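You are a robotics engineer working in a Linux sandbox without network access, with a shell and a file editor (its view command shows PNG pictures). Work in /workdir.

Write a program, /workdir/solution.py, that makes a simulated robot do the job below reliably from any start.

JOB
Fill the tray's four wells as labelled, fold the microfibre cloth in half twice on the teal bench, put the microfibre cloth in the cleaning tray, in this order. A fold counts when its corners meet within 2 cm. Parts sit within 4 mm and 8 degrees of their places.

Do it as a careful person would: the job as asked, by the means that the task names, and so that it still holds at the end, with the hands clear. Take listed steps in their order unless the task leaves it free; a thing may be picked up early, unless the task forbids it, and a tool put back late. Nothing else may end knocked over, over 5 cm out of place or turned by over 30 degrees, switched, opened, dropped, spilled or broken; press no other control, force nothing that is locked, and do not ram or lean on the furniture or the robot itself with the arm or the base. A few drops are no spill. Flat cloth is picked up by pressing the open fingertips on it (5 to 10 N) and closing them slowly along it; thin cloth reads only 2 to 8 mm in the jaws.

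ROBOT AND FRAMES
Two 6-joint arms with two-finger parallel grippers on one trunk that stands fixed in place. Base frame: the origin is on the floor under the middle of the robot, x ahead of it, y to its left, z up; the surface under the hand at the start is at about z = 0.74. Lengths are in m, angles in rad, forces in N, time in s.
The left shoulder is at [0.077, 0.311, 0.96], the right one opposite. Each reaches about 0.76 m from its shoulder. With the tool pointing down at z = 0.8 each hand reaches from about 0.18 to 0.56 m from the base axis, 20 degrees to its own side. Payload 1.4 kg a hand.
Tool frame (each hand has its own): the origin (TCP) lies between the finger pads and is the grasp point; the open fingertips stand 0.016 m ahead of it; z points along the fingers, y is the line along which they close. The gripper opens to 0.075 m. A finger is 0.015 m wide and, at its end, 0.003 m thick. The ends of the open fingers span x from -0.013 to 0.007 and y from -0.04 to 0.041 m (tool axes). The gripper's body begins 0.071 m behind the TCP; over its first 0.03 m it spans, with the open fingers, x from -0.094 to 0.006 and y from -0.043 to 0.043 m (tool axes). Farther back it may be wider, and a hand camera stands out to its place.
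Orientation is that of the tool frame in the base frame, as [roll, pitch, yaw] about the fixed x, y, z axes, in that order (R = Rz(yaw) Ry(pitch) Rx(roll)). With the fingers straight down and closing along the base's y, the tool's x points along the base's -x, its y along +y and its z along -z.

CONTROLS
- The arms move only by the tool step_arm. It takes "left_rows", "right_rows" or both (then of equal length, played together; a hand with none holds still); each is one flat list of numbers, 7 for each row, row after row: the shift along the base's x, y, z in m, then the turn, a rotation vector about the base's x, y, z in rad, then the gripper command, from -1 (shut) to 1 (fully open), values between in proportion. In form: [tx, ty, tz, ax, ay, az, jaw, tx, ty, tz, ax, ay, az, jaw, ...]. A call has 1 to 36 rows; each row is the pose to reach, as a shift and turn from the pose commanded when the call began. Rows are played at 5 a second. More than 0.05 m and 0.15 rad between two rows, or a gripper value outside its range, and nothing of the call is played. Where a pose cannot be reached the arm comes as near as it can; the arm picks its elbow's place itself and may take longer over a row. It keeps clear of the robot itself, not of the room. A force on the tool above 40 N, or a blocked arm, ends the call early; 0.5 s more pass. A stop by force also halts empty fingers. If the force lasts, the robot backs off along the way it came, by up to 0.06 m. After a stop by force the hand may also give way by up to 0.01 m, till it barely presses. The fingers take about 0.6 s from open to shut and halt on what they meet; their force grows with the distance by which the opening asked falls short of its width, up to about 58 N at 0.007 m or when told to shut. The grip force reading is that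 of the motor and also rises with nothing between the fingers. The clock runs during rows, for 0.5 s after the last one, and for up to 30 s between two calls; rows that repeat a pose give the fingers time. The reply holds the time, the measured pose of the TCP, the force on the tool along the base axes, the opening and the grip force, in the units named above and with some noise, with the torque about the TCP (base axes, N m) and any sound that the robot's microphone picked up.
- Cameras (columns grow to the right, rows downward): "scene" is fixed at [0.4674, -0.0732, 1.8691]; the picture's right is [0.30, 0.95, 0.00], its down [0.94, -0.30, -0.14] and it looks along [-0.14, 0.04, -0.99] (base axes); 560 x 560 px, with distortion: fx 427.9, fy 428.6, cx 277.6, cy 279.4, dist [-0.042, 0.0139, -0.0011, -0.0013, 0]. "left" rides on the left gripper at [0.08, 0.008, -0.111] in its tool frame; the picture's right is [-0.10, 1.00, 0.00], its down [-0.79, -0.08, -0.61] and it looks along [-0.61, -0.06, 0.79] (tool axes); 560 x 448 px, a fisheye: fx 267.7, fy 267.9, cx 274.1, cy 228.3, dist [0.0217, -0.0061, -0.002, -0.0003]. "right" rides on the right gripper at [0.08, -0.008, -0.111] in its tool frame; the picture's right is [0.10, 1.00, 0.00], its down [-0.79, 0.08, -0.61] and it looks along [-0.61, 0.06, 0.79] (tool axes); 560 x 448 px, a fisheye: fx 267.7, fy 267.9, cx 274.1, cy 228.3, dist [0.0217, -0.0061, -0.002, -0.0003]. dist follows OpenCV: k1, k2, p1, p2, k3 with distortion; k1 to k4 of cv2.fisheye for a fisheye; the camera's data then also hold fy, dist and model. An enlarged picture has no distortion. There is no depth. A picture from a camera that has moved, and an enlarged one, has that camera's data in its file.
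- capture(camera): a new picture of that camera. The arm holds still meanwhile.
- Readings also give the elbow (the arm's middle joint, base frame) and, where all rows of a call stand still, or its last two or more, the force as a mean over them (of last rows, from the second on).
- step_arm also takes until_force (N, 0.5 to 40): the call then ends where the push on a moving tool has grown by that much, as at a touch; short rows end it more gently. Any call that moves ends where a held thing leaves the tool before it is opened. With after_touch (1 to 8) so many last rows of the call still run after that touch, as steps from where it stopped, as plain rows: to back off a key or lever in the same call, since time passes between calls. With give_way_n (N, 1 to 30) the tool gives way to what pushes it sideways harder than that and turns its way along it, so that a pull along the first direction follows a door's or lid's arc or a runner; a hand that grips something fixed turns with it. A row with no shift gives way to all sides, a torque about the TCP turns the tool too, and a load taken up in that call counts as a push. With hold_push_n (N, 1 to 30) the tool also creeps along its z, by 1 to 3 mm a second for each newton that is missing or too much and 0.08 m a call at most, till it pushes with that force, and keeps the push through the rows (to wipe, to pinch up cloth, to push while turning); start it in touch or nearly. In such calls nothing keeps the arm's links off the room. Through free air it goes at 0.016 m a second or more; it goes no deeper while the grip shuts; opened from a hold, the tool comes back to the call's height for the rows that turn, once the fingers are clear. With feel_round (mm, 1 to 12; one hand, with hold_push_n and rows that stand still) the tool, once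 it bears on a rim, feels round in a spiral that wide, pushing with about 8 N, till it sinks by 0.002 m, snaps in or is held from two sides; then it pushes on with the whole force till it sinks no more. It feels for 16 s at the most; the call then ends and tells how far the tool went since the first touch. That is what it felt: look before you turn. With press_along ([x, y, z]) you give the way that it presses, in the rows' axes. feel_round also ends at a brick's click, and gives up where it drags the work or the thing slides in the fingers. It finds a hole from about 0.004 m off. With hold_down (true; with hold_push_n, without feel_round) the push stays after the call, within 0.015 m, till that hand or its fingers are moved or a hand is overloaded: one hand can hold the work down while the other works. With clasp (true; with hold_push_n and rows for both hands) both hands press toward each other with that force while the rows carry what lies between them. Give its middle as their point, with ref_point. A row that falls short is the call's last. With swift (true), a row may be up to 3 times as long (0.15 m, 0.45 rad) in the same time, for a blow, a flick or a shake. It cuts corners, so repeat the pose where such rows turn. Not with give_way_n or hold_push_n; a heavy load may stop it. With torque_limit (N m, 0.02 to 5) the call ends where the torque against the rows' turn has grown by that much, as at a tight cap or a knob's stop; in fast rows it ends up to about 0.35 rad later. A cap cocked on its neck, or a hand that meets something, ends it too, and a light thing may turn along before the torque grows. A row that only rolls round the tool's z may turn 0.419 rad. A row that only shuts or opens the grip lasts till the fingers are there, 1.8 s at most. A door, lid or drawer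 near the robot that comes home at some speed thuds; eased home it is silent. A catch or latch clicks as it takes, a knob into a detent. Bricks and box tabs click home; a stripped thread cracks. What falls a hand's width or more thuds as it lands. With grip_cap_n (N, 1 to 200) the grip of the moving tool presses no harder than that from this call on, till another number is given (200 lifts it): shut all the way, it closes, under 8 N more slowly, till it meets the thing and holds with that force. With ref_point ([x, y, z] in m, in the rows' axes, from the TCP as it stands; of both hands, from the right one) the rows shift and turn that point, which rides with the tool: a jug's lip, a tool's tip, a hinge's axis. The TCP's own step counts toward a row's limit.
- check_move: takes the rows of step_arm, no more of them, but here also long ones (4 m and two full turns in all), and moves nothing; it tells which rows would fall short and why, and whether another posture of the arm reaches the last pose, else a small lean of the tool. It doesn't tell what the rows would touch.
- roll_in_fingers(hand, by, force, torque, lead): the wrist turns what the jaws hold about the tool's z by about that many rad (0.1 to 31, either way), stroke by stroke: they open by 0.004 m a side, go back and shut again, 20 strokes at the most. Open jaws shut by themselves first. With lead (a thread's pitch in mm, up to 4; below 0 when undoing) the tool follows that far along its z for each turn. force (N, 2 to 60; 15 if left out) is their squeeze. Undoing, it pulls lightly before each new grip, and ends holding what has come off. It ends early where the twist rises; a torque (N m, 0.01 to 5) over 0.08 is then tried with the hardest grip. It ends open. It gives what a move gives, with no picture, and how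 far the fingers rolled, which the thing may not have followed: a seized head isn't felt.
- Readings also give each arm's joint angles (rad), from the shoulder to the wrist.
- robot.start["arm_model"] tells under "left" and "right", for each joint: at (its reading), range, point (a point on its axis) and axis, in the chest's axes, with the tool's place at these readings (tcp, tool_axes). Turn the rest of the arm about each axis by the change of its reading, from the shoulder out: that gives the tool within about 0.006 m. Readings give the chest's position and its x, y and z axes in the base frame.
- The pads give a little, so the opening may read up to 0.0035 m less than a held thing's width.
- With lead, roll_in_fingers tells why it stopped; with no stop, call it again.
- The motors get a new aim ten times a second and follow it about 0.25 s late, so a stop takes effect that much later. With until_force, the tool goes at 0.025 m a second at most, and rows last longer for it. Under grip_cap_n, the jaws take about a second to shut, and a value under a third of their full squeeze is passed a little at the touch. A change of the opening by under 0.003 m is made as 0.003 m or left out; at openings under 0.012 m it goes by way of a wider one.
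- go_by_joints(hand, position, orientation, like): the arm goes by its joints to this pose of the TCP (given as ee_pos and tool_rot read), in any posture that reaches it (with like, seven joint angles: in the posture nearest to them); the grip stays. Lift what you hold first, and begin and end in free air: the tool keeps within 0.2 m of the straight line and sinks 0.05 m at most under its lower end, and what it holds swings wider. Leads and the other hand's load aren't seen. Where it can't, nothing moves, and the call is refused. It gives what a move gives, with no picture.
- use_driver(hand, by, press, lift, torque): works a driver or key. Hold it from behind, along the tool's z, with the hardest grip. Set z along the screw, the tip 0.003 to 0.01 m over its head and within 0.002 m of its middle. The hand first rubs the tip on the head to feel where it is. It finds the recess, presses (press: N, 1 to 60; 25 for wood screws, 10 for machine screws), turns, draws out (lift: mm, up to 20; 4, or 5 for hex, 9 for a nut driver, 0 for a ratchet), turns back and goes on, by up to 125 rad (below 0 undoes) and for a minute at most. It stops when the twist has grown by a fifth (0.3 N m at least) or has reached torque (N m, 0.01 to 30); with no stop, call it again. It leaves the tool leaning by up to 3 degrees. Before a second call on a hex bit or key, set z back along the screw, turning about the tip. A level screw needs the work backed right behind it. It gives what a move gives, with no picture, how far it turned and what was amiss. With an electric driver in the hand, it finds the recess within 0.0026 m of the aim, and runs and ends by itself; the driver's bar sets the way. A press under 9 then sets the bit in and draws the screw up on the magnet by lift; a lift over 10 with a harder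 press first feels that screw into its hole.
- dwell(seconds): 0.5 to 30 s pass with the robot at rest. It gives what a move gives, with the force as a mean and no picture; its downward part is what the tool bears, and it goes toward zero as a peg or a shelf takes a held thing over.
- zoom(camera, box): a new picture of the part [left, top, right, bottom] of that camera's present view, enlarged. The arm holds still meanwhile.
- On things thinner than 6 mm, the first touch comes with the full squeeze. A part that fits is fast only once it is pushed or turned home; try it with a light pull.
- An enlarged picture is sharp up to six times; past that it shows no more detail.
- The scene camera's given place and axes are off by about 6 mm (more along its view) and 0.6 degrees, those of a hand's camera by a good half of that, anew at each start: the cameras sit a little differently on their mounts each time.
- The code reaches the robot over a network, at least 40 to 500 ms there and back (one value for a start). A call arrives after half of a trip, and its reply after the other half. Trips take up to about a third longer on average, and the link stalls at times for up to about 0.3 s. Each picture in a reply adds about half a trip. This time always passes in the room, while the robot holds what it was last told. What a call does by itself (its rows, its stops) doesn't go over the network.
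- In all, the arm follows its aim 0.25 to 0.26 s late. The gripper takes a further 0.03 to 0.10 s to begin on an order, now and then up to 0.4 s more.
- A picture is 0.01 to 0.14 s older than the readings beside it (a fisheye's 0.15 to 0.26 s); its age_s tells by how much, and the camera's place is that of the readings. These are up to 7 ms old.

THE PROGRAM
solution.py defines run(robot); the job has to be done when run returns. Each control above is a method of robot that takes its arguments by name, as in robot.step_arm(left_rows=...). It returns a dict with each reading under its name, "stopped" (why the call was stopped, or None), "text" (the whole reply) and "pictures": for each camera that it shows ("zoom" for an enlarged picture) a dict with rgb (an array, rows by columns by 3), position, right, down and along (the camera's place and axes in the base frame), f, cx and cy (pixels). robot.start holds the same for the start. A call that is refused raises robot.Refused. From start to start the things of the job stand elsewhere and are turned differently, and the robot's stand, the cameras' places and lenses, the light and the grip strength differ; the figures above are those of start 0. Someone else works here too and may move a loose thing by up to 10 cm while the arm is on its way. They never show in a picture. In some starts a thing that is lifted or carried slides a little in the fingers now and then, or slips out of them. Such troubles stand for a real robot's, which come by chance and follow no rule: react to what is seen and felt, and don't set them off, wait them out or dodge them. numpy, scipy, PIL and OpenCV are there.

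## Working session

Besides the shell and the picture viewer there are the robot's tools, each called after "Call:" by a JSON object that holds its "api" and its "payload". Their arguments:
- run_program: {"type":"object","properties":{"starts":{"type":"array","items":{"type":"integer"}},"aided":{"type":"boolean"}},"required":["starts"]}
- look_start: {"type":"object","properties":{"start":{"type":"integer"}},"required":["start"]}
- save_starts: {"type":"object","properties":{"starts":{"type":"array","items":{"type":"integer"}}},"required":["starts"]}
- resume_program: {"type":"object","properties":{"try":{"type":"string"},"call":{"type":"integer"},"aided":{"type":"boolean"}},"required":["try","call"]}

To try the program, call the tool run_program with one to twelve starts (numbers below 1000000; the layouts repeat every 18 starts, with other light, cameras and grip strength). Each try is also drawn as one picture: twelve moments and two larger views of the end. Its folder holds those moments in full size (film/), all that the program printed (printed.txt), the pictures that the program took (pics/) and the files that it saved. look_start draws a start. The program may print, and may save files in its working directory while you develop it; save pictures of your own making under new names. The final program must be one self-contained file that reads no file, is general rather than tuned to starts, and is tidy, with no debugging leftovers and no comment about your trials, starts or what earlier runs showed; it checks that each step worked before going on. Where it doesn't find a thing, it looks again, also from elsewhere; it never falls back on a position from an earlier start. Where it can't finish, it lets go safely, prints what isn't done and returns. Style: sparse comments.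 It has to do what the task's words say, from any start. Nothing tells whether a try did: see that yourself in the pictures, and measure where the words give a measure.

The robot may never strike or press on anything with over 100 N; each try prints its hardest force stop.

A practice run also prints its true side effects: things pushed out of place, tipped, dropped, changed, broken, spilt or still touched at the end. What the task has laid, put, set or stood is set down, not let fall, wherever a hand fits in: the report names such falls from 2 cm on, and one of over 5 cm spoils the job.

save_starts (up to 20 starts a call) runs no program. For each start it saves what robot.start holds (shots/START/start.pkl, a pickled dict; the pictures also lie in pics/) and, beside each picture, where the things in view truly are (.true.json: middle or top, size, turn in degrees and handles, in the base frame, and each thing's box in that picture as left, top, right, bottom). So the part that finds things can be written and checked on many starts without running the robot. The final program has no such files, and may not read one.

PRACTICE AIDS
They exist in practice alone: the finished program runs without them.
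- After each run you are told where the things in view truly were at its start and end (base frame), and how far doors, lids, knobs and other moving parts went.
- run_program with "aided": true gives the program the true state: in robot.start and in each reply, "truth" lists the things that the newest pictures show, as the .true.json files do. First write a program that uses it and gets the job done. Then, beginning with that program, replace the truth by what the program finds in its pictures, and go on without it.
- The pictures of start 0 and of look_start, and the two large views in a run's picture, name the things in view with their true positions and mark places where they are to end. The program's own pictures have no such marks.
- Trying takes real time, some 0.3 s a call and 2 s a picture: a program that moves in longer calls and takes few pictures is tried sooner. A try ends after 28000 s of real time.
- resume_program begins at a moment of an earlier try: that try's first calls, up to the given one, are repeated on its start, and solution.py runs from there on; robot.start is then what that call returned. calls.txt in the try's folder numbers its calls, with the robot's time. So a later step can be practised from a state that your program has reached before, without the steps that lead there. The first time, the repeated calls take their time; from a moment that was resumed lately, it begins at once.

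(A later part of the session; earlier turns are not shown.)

```bash
cd /workdir && cat -n src/55_wells.py | sed 's/^ *//'
```

```text
1	# ---------------------------------------------------------------- filling the wells
2	
3	DIP = 0.0016
4	
5	
6	def align(a, b):
7	    """The smallest rotation that takes direction a to b."""
8	    axis = np.cross(a, b)
9	    return rot(unit(axis) * np.arctan2(norm(axis), a @ b))
10	
11	
12	def backed(pose, height=0.895, least=0.03):
13	    """A pose drawn back along the fingers, and up, to a height."""
14	    p, R, jaw = pose
15	    way = unit(UP - 1.5 * R[:, 2])
16	    return p + way * max(height - p[2], least) / way[2], R, jaw
17	
18	
19	def reaches(arm, poses, spare=0.005):
20	    q = None
21	    for p, R, _ in poses:
22	        q = arm.joints(p + spare * unit(p - arm.shoulder), R, q)
23	        if q is None:
24	            return False
25	    return True
26	
27	
28	def withdraw(rig, arm):
29	    """Back a hand away along its fingers."""
30	    pose = arm.state()
31	    try:
32	        rig.play({arm: line(pose, backed(pose), 0.015)}, rest=0)
33	    except OutOfReach:
34	        rig.rise(arm)
35	
36	
37	def awkwardness(arm, pose):
38	    yaw, tilt = yaw_tilt(pose[1])
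39	    return 0.3 * abs(wrap(yaw - bearing(pose[0] - arm.shoulder))) + abs(tilt - 0.2)
40	
41	
42	class Hold:
43	    """A thing in a hand, as it is or as it will be."""
44	
45	    def __init__(self, room, arm, thing, pose):
46	        self.room, self.rig, self.arm, self.thing = room, room.rig, arm, thing
47	        self.take_seat(*pose[:2])
48	
49	    def take_seat(self, p, R):
50	        self.foot, self.axis = (self.thing.foot - p) @ R, self.thing.axis @ R
51	
52	    def pose_for(self, foot, R):
53	        return foot - R @ self.foot, R, 0.0
54	
55	    def upright(self, R):
56	        return align(R @ self.axis, UP) @ R
57	
58	    def depth(self):
59	        """How deep the foot can go into a well with the fingertips clear of the rim."""
60	        return min(Tray.DEPTH, norm(self.foot) - TIP - 0.005)
61	
62	    def near(self, foot, R):
63	        """The pose for the foot's place, leaning out as far as the reach needs."""
64	        out = unit(at(foot - self.arm.shoulder, 0))
65	        poses = [self.pose_for(foot, rot(lean * np.cross(out, UP)) @ R) for lean in np.arange(0, 0.16, 0.03)]
66	        return next((pose for pose in poses if reaches(self.arm, [pose])), poses[0])
67	
68	    def clearance(self, poses):
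69	        """How far the hand and the thing stay from all else on a way."""
70	        skin = self.foot + self.thing.shape.points[::2] @ align(UP, self.axis).T
71	        points = np.vstack([p + skin @ R.T for p, R, _ in poses])
72	        return min(self.room.hand_clearance([(p, R, self.thing.girth) for p, R, _ in poses], self.thing),
73	                   self.room.clearance(points, self.thing) if points[:, 2].min() > BENCH - 0.003 else -1.0)
74	
75	    def endings(self, R, foot, standing, into, spare):
76	        """Poses that put the thing down at a place, standing or lying across the robot; the best first."""
77	        if standing:
78	            ends = [self.pose_for(foot, rot(yaw * UP) @ self.upright(R)) for yaw in np.arange(24) * np.pi / 12]
79	        else:
80	            turns_ = [rot((yaw - bearing(R @ self.axis)) * UP) @ R for yaw in np.pi + np.arange(-3, 4) * np.pi / 12]
81	            ends = [self.pose_for(foot + self.thing.girth / 2 * UP - self.thing.hold * T @ self.axis, T) for T in turns_]
82	        rated = []
83	        for p, T, _ in ends:
84	            opened = p, T, self.thing.girth + 0.008
85	            if reaches(self.arm, [opened, backed(opened)], 0.005 + 3 * spare):
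86	                room = self.room.hand_clearance([opened] + line(opened, backed(opened), 0.02), self.thing)
87	                if room > 0.001:
88	                    blind = into * abs(wrap(yaw_tilt(T)[0] - bearing(self.room.tray.R[:, 0])))
89	                    rated.append((awkwardness(self.arm, opened) + 0.4 * blind + 60 * max(0.015 - room, 0), (p, T, 0.0)))
90	        return sorted(rated, key=lambda entry: entry[0])
91	
92	    def way(self, start, foot, standing=True, into=False, spare=0.0):
93	        """The lowest clear way from a pose to just over a place, with its cost, or None."""
94	        for cost, end in self.endings(start[1], foot - into * self.depth() * UP, standing, into, spare)[:3]:
95	            over = end[0] + (0.025 + into * self.depth()) * UP
96	            lead_in = [-0.07 * self.room.tray.R[:, 0], -0.07 * self.room.tray.R[:, 0], np.zeros(3)] if into else [np.zeros(3)] * 3
97	            for height, lead in zip((0.048 if into else 0.035, 0.075, 0.125), lead_in):
98	                lifted = at(start[0], max(start[0][2], BENCH + height - (start[1] @ self.foot)[2]))
99	                high = at(over + lead, max(over[2], BENCH + height - (end[1] @ self.foot)[2]))
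100	                if not reaches(self.arm, [(lifted, start[1], 0)]):
101	                    lifted = lifted - 0.025 * unit(at(lifted - self.arm.shoulder, 0))
102	                out = at(lifted - self.arm.shoulder, 0)
103	                keys = [(start[0], start[1], 0.0), (lifted, start[1], 0.0),
104	                        (lifted + unit(out) * np.clip(0.22 - norm(out), 0, 0.03), start[1], 0.0),
105	                        (high, *end[1:]), (over + lead, *end[1:]), (over, *end[1:])]
106	                path = route([key for key, before in zip(keys, [None] + keys)
107	                              if before is None or norm(key[0] - before[0]) > 0.001 or key[1] is not before[1]], step=0.02)
108	                if (self.clearance(path) > 0.001 + spare / 2 and self.clearance(path[2:-3] or path) > 0.009 + spare
109	                        and reaches(self.arm, path[::2] + path[-1:], 0.002 + spare)):
110	                    return cost + 2 * height, path
111	        return None
112	
113	    def holds(self):
114	        return 0.65 * self.thing.girth < self.arm.opening < self.thing.girth + 0.009
115	
116	    def check(self, stop=None):
117	        if not self.holds():
118	            raise Trouble(f'the {self.thing.name} is not in the hand')
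119	        if stop:
120	            raise Trouble(f'the hand was stopped: {stop}')
121	
122	    def follow(self):
123	        p, R = self.arm.pose()
124	        self.thing.foot, self.thing.axis = p + R @ self.foot, R @ self.axis
125	
126	    def inspect(self, also=np.zeros((0, 3)), slid=0.006, sunk=False):
127	        """See how the thing sits in the fingers; returns the picture."""
128	        self.check()
129	        self.follow()
130	        view = self.rig.look(self.arm, np.vstack([self.thing.bounds(0.012), also]))
131	        p, R = self.arm.pose()
132	        across = np.cross(R[:, 1], self.thing.axis)
133	        priors = np.vstack([shifts(0.005, across, self.thing.axis), shifts(0.0007, R[:, 1]), turns(0.1, R[:, 1]),
134	                            turns(0.015, across)])
135	        flat = 1 - (self.arm.opening + 0.0022) / self.thing.girth
136	        squash = np.eye(3) - flat * (flat > 0.08) * (np.outer(R[:, 1], R[:, 1]) - 0.5 * np.outer(across, across))
137	        for span in (slid, 0.018, 0.04):
138	            spans = np.vstack([shifts(span / 2, across), shifts(span, self.thing.axis), turns(min(15 * span, 0.5), R[:, 1])])
139	            if self.thing.fit(view, spans, priors, p, sunk, squash, (0.58 if span < 0.03 else 0.42, 0.15)):
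140	                self.take_seat(p, R)
141	                return view
142	        dump('inspect',view,self.thing,(p,R),self.arm.opening,sunk)
143	        raise Trouble(f'the {self.thing.name} does not sit in the fingers')
144	
145	    def carry(self, path):
146	        self.check(self.rig.play({self.arm: path}))
147	        self.follow()
148	
149	    def release(self):
150	        arm = self.arm
151	        self.follow()
152	        self.rig.relax(arm)
153	        self.rig.grip({arm: arm.opening}, 1, 0, free=False)
154	        self.rig.grip({arm: self.thing.girth + 0.008}, 3, 2, free=False)
155	        withdraw(self.rig, arm)
156	
157	    def set_down(self, foot, standing, look=True):
158	        arm = self.arm
159	        if look:
160	            self.inspect()
161	        R = self.upright(arm.pose()[1]) if standing else arm.pose()[1]
162	        if not standing:
163	            foot = at(self.thing.foot, foot[2] + self.thing.girth / 2)
164	        goal = self.near(foot + 0.004 * UP, R)
165	        self.check(self.rig.move(arm, *goal, step=0.008))
166	        self.rig.settle({arm: goal}, 0.002, 2)
167	        self.press(at(arm.pose()[0] + R @ self.foot, foot[2] - 0.001), R, -1.5 * UP)
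168	        self.release()
169	
170	    def put_back(self, spot):
171	        """Set the thing down where it came from, or else on what lies under it."""
172	        self.follow()
173	        try:
174	            if self.room.tray.distance(self.thing.foot) < 0.012:
175	                self.carry(line(self.arm.state(), self.near(at(self.thing.foot, BENCH + 0.045), self.arm.pose()[1]), 0.006))
176	            for standing in (True, False):
177	                way = self.way(self.arm.state(), spot, standing)
178	                if way:
179	                    self.carry(way[1])
180	                    return self.set_down(spot, standing, look=False)
181	            self.set_down(at(self.thing.foot, BENCH + Tray.FLOOR), self.thing.axis[2] > 0.7, look=False)
182	        except Trouble:
183	            self.release()
184	
185	    def sight_well(self, span):
186	        """The well's mouth, seen in one picture with the thing in the fingers."""
187	        tray = copy.copy(self.room.tray)
188	        view = self.inspect(tray.place(Tray.WELLS[[0, -1]] + [[0, -0.02, 0], [0, 0.03, 0]]), span)
189	        if not any(tray.fit(view, self.room.placed(), wide, 0.004) for wide in (span, 0.015)):
190	            raise Trouble('the tray is no longer where it was')
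191	        self.room.set_tray(Tray(tray.p, bearing(tray.R[:, 0])))
192	        return tray.place(Tray.WELLS[self.thing.well])
193	
194	    def leaning(self):
195	        """The hand's orientation with the thing leaning back, so that one side of its foot dips; and its heading."""
196	        R = self.upright(self.arm.pose()[1])
197	        ahead = heading(yaw_tilt(R)[0])
198	        return rot(2 * DIP / self.thing.girth * np.cross(ahead, UP)) @ R, ahead
199	
200	    def hover(self, mouth, within):
201	        R, ahead = self.leaning()
202	        goal = self.near(mouth + 0.005 * ahead + (DIP + 0.003) * UP, R)
203	        if norm(goal[0] - self.arm.pose()[0]) > 0.004:
204	            self.check(self.rig.move(self.arm, *goal, step=0.006))
205	        self.rig.settle({self.arm: goal}, within, 3)
206	
207	    def press(self, foot, R, force):
208	        """Bring the foot toward a place, where it is to bear on what it meets with a force."""
209	        arm = self.arm
210	        aims = arm.aims(line(arm.state(), self.near(foot, R), 0.003, 0.03, 5))
211	        lead = arm.strain(force, self.foot)
212	        rows = [(aim + lead * min(1, (k + 1) / 3), jaw) for k, (aim, jaw) in enumerate(aims + aims[-1:] * 2)]
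213	        self.check(self.rig.send({arm: rows}, free=False))
214	        self.follow()
215	
216	    def slip_in(self, mouth):
217	        """Dip the foot's edge into the well, draw it to the wall and stand the thing up; tells whether it sank."""
218	        R, ahead = self.leaning()
219	        self.press(mouth + 0.0045 * ahead, R, -0.8 * UP)
220	        say('     ',np.round((self.thing.foot-mouth)*1e3,1),'tilt',np.round(np.degrees(self.thing.axis[:2]),1),np.round(self.arm.edge(),1))
221	        if (self.thing.foot - mouth) @ ahead < -0.0015:
222	            return False
223	        for pull in (0.5, 1.2, 2.0):
224	            self.press(mouth - 0.001 * ahead - 0.002 * UP, R, -pull * ahead - (1 + pull) * UP)
225	            say('     ',np.round((self.thing.foot-mouth)*1e3,1),'tilt',np.round(np.degrees(self.thing.axis[:2]),1),np.round(self.arm.edge(),1))
226	            if (self.thing.foot - mouth) @ ahead < -0.009:
227	                return False
228	            if self.thing.foot[2] < mouth[2] - 0.0015:
229	                break
230	        self.press(at(mouth, min(self.thing.foot[2], mouth[2]) - 0.006), self.upright(R), -0.5 * ahead - 3 * UP)
231	        return self.thing.foot[2] < mouth[2] - 0.004 and norm((self.thing.foot - mouth)[:2]) < 0.011
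232	
233	    def sink(self, mouth):
234	        """Push the thing to the well's floor; tells whether it is seen to stand there."""
235	        goal = mouth - self.depth() * UP
236	        for push in (2, 5):
237	            self.press(goal, self.upright(self.arm.pose()[1]), -push * UP)
238	            if self.thing.foot[2] < goal[2] + 0.003:
239	                break
240	        say('bottom',np.round((self.thing.foot-mouth)*1e3,1),'tilt',np.round(np.degrees(self.thing.axis[:2]),1),self.arm.force)
241	        self.inspect(sunk=True)
242	        say('  seen',np.round((self.thing.foot-mouth)*1e3,1),'tilt',np.round(np.degrees(self.thing.axis[:2]),1),np.round(self.thing.quality,2),truth(self.rig,self.thing))
243	        return self.thing.foot[2] < mouth[2] - 0.011 and self.thing.axis[2] > 0.985
244	
245	    def insert(self):
246	        rig, arm, thing = self.rig, self.arm, self.thing
247	        rig.look(arm)
248	        mouth = self.sight_well(0.008)
249	        for _ in range(6):
250	            self.hover(mouth, 0.002)
251	            mouth = self.sight_well(0.004)
252	            self.hover(mouth, 0.001)
253	            self.follow(); say('settled',np.round((self.thing.foot-mouth)*1e3,1),'tilt',np.round(np.degrees(self.thing.axis[:2]),1),'q',np.round(self.thing.quality,2),'seat',np.round(self.foot*1e3,1))
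254	            if self.slip_in(mouth) and self.sink(mouth):
255	                break
256	            self.check(rig.move(arm, *self.near(at(thing.foot, mouth[2] + 0.014), arm.pose()[1]), step=0.006))
257	            mouth = self.sight_well(0.006)
258	        else:
259	            raise Trouble(f'the {thing.name} does not go into its well')
260	        self.release()
261	        thing.foot, thing.axis = mouth - Tray.DEPTH * UP, UP
262	        spans = np.vstack([shifts(0.004, X, Y), shifts(0.024, UP)])
263	        view=rig.look(arm, thing.bounds(0.02)); save(view,'in%d'%thing.well)
264	        if thing.fit(view, spans, np.vstack([shifts(0.002, X, Y), shifts(0.01, UP)]), sunk=True):
265	            thing.stowed = thing.quality[0] > 0.5 and norm(thing.foot - mouth + Tray.DEPTH * UP) < 0.008
266	        say('stowed',thing.stowed,np.round((thing.foot - mouth + Tray.DEPTH * UP)*1e3,1),np.round(thing.quality,2),truth(rig,thing))
267	
268	
269	def grasps(room, arm, thing):
270	    """Poses that take a thing, each with its cost; the best first."""
271	    jaw, spot = 2 * thing.shape.widest + 0.018, thing.foot + thing.hold * thing.axis
272	    if thing.axis[2] > 0.9:
273	        yaws, tilts = bearing(spot - arm.shoulder) + np.arange(-7, 8) * np.pi / 12, np.arange(-0.25, 1.0, 0.15)
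274	    else:
275	        yaws, tilts = bearing(thing.axis) + np.array([0, np.pi]), (-0.6, -0.3, 0.0, 0.3, 0.6, 0.82)
276	    rated = []
277	    for R in (tool(yaw, tilt) for yaw in yaws for tilt in tilts):
278	        p = spot + 0.003 * R[:, 0]
279	        if thing.axis[2] < 0.9:
280	            p = spot - toe(R) - (thing.girth / 2 - 0.002) * UP * min(1, 0.012 / (thing.girth / 2 - 0.002))
281	        pose = p, R, jaw
282	        if norm((p - arm.shoulder)[:2]) < 0.5 + 0.27 * abs(yaw_tilt(R)[1]):
283	            path = [pose] + line(pose, backed(pose), 0.02)
284	            room_ = min(room.hand_clearance(path, thing), room.hand_clearance(path) + 0.012)
285	            if room_ > 0.004:
286	                rated.append((awkwardness(arm, pose) + 60 * max(0.018 - room_, 0), pose))
287	    for cost, pose in sorted(rated, key=lambda entry: entry[0]):
288	        if reaches(arm, [pose, backed(pose)]):
289	            yield cost, pose
290	
291	
292	def plan_move(room, arm, thing, foot, standing=True, into=False, limit=np.inf):
293	    """A grasp from which the arm can bring the thing to a place, or None."""
294	    plans = []
295	    for tried, (cost, pose) in enumerate(grasps(room, arm, thing)):
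296	        if cost > limit or tried > (6 if plans else 24):
297	            break
298	        way = Hold(room, arm, thing, pose).way(pose, foot, standing, into, 0.005)
299	        if way and cost + way[0] < limit:
300	            plans.append((cost + way[0], pose, way[1]))
301	    for _, pose, path in sorted(plans, key=lambda plan: plan[0])[:4]:
302	        near = [(p - 0.012 * unit(p * [1, 1, 0]), R, jaw) for p, R, jaw in (backed(pose), pose)]
303	        if reaches(arm, near, 0) and room.rig.allows(arm, near + path[1::len(path) // 20 + 1]):
304	            return pose
305	    return None
306	
307	
308	def pick_up(room, arm, thing, pose):
309	    """Take a thing, with close looks on the way whether it is still where it was."""
310	    rig = room.rig
311	
312	    def aim_again(span):
313	        middle, axis = thing.middle(), thing.axis
314	        view=rig.look(arm, thing.bounds(span + 0.005))
315	        if not thing.fit_at_rest(view, span):
316	            dump('rest',view,thing,span); say(thing.quality,truth(rig,thing))
317	            raise Trouble(f'the {thing.name} is no longer where it was')
318	        turn = align(axis, thing.axis)
319	        return thing.middle() + turn @ (pose[0] - middle), turn @ pose[1], pose[2]
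320	
321	    def go(goal, step):
322	        if rig.move(arm, *goal, step=step):
323	            raise Trouble(f'the hand was stopped on its way to the {thing.name}')
324	
325	    rig.rise(arm, height=0.89)
326	    rig.swing({arm: backed(pose)})
327	    rig.look(arm)
328	    pose = aim_again(0.009)
329	    go(backed(pose, thing.bounds()[:, 2].max() - thing.shape.widest + 0.025), 0.02)
330	    pose = aim_again(0.005)
331	    rig.settle({arm: backed(pose, arm.pose()[0][2] - 0.001, 0)}, 0.002, 2)
332	    go(pose, 0.012)
333	    rig.settle({arm: pose}, 0.001, 3)
334	    stop = rig.grip({arm: 0.0}, 3, 5, free=False, grip_cap_n=thing.squeeze)
335	    return Hold(room, arm, thing, arm.pose()), stop
336	
337	
338	def bring(room, arm, thing, pose, foot, standing=True, into=False):
339	    hold, origin = None, at(thing.middle(), BENCH)
340	    try:
341	        hold, stop = pick_up(room, arm, thing, pose)
342	        origin = at(thing.middle(), thing.foot[2] if thing.axis[2] > 0.9 else BENCH)
343	        say('picked',thing.name,arm.name,'open %.1f'%(arm.opening*1e3),'grip',arm.grip,'seat',np.round(hold.foot*1e3,1),np.round(np.degrees(hold.axis),1))
344	        hold.check(stop)
345	        way = hold.way(arm.state(), foot, standing, into)
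346	        if way is None:
347	            raise Trouble(f'there is no free way for the {thing.name}')
348	        hold.carry(way[1])
349	        if into:
350	            checkpoint(hold,room.rig,'w%d'%thing.well)
351	            hold.insert()
352	        else:
353	            hold.set_down(foot, standing)
354	        say('seat',np.round(hold.foot*1e3,1),np.round(np.degrees(hold.axis),1))
355	    except Trouble:
356	        if hold and hold.holds():
357	            hold.put_back(origin)
358	        else:
359	            room.rig.grip({arm: pose[2]}, free=False)
360	            withdraw(room.rig, arm)
361	        raise
362	
363	
364	def advance(room, thing):
365	    """Bring a thing into its well, or else to where the right hand can take it there."""
366	    left, right = room.rig.arms
367	    well = room.tray.place(Tray.WELLS[thing.well])
368	    pose = plan_move(room, right, thing, well, into=True, limit=1.6)
369	    if pose:
370	        return bring(room, right, thing, pose, well, into=True)
371	    spots = room.free_spots(thing)
372	    for standing in (True, False)[:1 + (thing.axis[2] < 0.9)]:
373	        for spot in spots:
374	            for arm in sorted(room.rig.arms, key=lambda arm: norm(thing.foot - arm.shoulder)):
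375	                pose = plan_move(room, arm, thing, spot, standing)
376	                if pose:
377	                    return bring(room, arm, thing, pose, spot, standing)
378	    raise OutOfReach(f'no hand can take the {thing.name}')
379	
380	
381	def fill_wells(room):
382	    rig = room.rig
383	    for _ in range(30):
384	        waiting = [thing for thing in room.things if not thing.stowed and thing.setbacks < 6]
385	        if not waiting:
386	            break
387	        rig.park(*rig.arms)
388	        room.find(waiting)
389	        thing = min(waiting, key=lambda thing: thing.setbacks // 2)
390	        say('==',thing.name,None if thing.foot is None else np.round(thing.middle()*1e3).astype(int),np.round(thing.axis,2),truth(rig,thing),'t',rig.robot.t); checkpoint(room,rig,'s%d'%_)
391	        try:
392	            if thing.foot is None:
393	                raise Trouble(f'the {thing.name} is not to be seen')
394	            if not thing.stowed:
395	                advance(room, thing)
396	        except Trouble as trouble:
397	            print(f'Trying again: {trouble}.'); say('TROUBLE',trouble)
398	            thing.setbacks += 1
399	            room.find_tray()
400	    missing = [thing.name for thing in room.things if not thing.stowed]
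401	    if missing:
402	        raise Trouble('not in its well: ' + ', '.join(missing))
```

```bash
cd /workdir && cat d2.py; cat solution.py; cat sum.sh; grep -n "^def \|^class \|    def " src/20_cam.py src/40_fit.py; grep -n "say(\|save(\|dump(" src/[1-6]*.py | grep -v 55_wells; diff src_bak160/70_fold.py src/70_fold.py | head -80
```

```text
import sys,glob,re,numpy as np
for r in sorted(glob.glob('/workdir/runs/%s_*'%sys.argv[1])):
    out=[]
    for l in open(r+'/dev.txt'):
        m=re.search(r'max +(\d+) pairs.*along \[([^]]*)\] across \[([^]]*)\]',l)
        t=l.split()[0] if l.strip() else ''
        if t=='VAR': out.append(l[4:].strip().replace("'","").replace(' ',''))
        if t=='level': out.append('off'+l.split('off')[1].split()[0])
        if t in('AGAIN','TROUBLE') or t.startswith('core.'): out.append(l.strip()[:60])
        if m and t in sys.argv[2].split(','):
            a,c=(np.array(m.group(k).split(),int) for k in (2,3))
            o=re.search(r'open ([\d.]+)',l)
            out.append('%s%s %s: '%(t,'(%s)'%o.group(1) if o and t=='took' else '',m.group(1))+' '.join('%d/%d'%(a[k]-a[1],c[k]-c[1]) for k in (2,0,3)))
    print(r[-3:],' | '.join(out))
import sys; sys.path.insert(0,'/workdir')
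from dev import *
def measure(room,strip,tag):
    rig=room.rig; rig.park(rig.left); edge=open_edge(rig,strip); way=unit(edge[-1]-edge[0])
    face_edge(rig, strip.centre + strip.depth / 2 * strip.along, bearing(-strip.across))
    edge = edge_in_space(rig, edge, tag)
    b=(edge-(edge[0]+edge[-1])/2)@way+CLAMP_SHY; h=edge[:,2]-BENCH
    say(tag,'sep',int(norm(edge[-1]-edge[0])*1e3),'apex',int(b[h.argmax()]*1e3),'crest %.1f'%(np.average(b,weights=np.maximum(h-h.max()/2,0)+1e-9)*1e3),int(h.max()*1e3),'clear',int(h[np.abs(b-0.008)<0.011].min()*1e3),'mid %.1f'%(((edge[0]+edge[-1])/2-strip.centre)@way*1e3),cloth_truth(rig,bearing(way)))
@guarded
def run(robot):
    room,strip=load(robot,'162','o'); rig=room.rig; arm=rig.right
    p,R=arm.pose(); tip=p+toe(R)
    def go(h,side=0,yaw=0,fwd=0):
        Q=rot(yaw*UP)@R; rig.move(arm,tip+h*UP+side*strip.across+fwd*strip.along-toe(Q),Q,0.0,step=0.006)
    go(0.036); measure(room,strip,'a')
    go(0.036,0,-0.5); measure(room,strip,'b')
    go(0.036,0,0.4); measure(room,strip,'c')
    go(0.036); measure(room,strip,'d')
    go(0.025,0.015); measure(room,strip,'e')
    go(0.015,0.04); measure(room,strip,'f')
    go(0.015,-0.02); measure(room,strip,'g')
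    go(0.04,0); measure(room,strip,'h')
#!/bin/bash
for r in $(ls -d /workdir/runs/* | tail -$1); do echo "== $(basename $r)"; grep -E "${2:-FOLD1|slip|^hang|^laid|^END|step_arm|OutOfReach:|Trouble:|Error}" $r/dev.txt | grep -v "out of reach" | cut -c1-${W:-150}; done
src/20_cam.py:3:class View:
src/20_cam.py:6:    def __init__(self, picture):
src/20_cam.py:16:    def _distort(self, x):
src/20_cam.py:24:    def _fisheye(self, t):
src/20_cam.py:27:    def project(self, points):
src/20_cam.py:36:    def rays(self, pixels):
src/20_cam.py:49:    def ground(self, pixels, z=BENCH):
src/20_cam.py:53:    def inside(self, pixels, margin=0):
src/20_cam.py:58:    def box(self, points, margin=4):
src/20_cam.py:67:def sample(image, pixels):
src/20_cam.py:75:def channels(rgb, blur=3):
src/20_cam.py:79:def teal(rgb):
src/20_cam.py:84:def specks(rgb, least):
src/20_cam.py:103:def bench_hits(p, R, rays, pivot):
src/20_cam.py:114:def moved(p, R, x, pivot):
src/20_cam.py:118:class SpeckMap:
src/20_cam.py:121:    def __init__(self, view):
src/20_cam.py:126:    def place(self, p, R):
src/20_cam.py:131:    def add(self, view):
src/20_cam.py:138:    def _search(self, hits, J, noise, signs, prior, beam=120):
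src/20_cam.py:157:    def locate(self, view, pivot, shift, turn):
src/40_fit.py:3:def snap(view, edges, pivot, spans, priors):
src/40_fit.py:53:def shifts(size, *ways):
src/40_fit.py:57:def turns(size, *ways):
src/40_fit.py:61:def circle(count):
src/40_fit.py:66:def colours(rgb):
src/40_fit.py:78:class Shape:
src/40_fit.py:81:    def __init__(self, *rows):
src/40_fit.py:96:    def above(self, z):
src/40_fit.py:101:    def radius(self, z):
src/40_fit.py:104:    def distance(self, points, foot, axis):
src/40_fit.py:109:    def hides(self, points, foot, axis, camera):
src/40_fit.py:113:    def edges(self, foot, axis, camera):
src/40_fit.py:134:    def likeness(self, view, masks, feet, axis, strict=False, blending=('green',)):
src/40_fit.py:143:        def share(places, weights):
35c35
< def land(rig, spots, jaw, force, sheet):
---
> def land(rig, spots, jaw, force, sheet=None):
44c44,45
<     sheet.check_unmoved()
---
>     if sheet:
>         sheet.check_unmoved()
319a321,334
> def start_ruck(room, strip):
>     """Push up a small ruck in the open edge, so that it will arch there."""
>     rig, arm = room.rig, room.rig.left
>     middle, way = strip.corners[2:].mean(0), unit(strip.corners[2] - strip.corners[3])
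>     spot = at(middle + VARIANT['shift'] * way - 0.018 * strip.along, BENCH + 2 * LAYER)
>     R = tool(bearing(way) - np.pi / 2, 0.1)
>     aim = land(rig, {arm: (spot, R)}, 0.048, 8, strip)[arm]
>     rig.send({arm: [(aim, max(VARIANT['ruck'], 0.048 - 0.003 * k)) for k in range(1, 8)]}, free=False)
>     say('seeded',np.round((fingertips(arm)-spot)@rot(bearing(way)*UP)*1e3,1),'open %.1f'%(arm.opening*1e3),cloth_truth(rig,bearing(way),True))
>     rig.move(arm, arm.pose()[0] + 0.04 * UP, R, step=0.008)
>     rig.park(arm)
>     save(rig.overhead(strip.frame),'seed')
> 
> 
324c339
<     gather(rig, land(rig, {arm: (spot, tool(bearing(strip.along), 0.6))}, WIDE, 9, strip), 0.012)
---
>     gather(rig, land(rig, {arm: (spot, tool(bearing(strip.along), 0.6))}, WIDE, 9), 0.012)
333c348
<     for height, gap in ((0.052, 0.015), (0.064, 0.012), (0.078, 0.008)):
---
>     for height in np.arange(0.036, 0.075, 0.005):
337a353,358
>         say('lift',round(height*1e3),int(norm(edge[-1]-edge[0])*1e3))
>         if norm(edge[-1] - edge[0]) > SIDE - 0.029:
>             continue
>         if norm(edge[-1] - edge[0]) < SIDE - 0.062:
>             break
>         gap = 0.012
340c361
<         edge = edge_in_space(rig, edge, 'arch')
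---
>         edge = edge_in_space(rig, edge, 'arch'); cv2.imwrite('arch%d.png'%round(height*1e3),cv2.imread('arch_m.png'))
343c364
<         say('arch',height,'sep',int(norm(edge[-1]-edge[0])*1e3),'apex',int(beyond[edge[:,2].argmax()]*1e3),int((edge[:,2].max()-BENCH)*1e3),'clear',int(room_below*1e3))
---
>         say('arch',round(height,3),'sep',int(norm(edge[-1]-edge[0])*1e3),'apex',int(beyond[edge[:,2].argmax()]*1e3),int((edge[:,2].max()-BENCH)*1e3),'clear',int(room_below*1e3))
401a423
>     start_ruck(room, strip)
```

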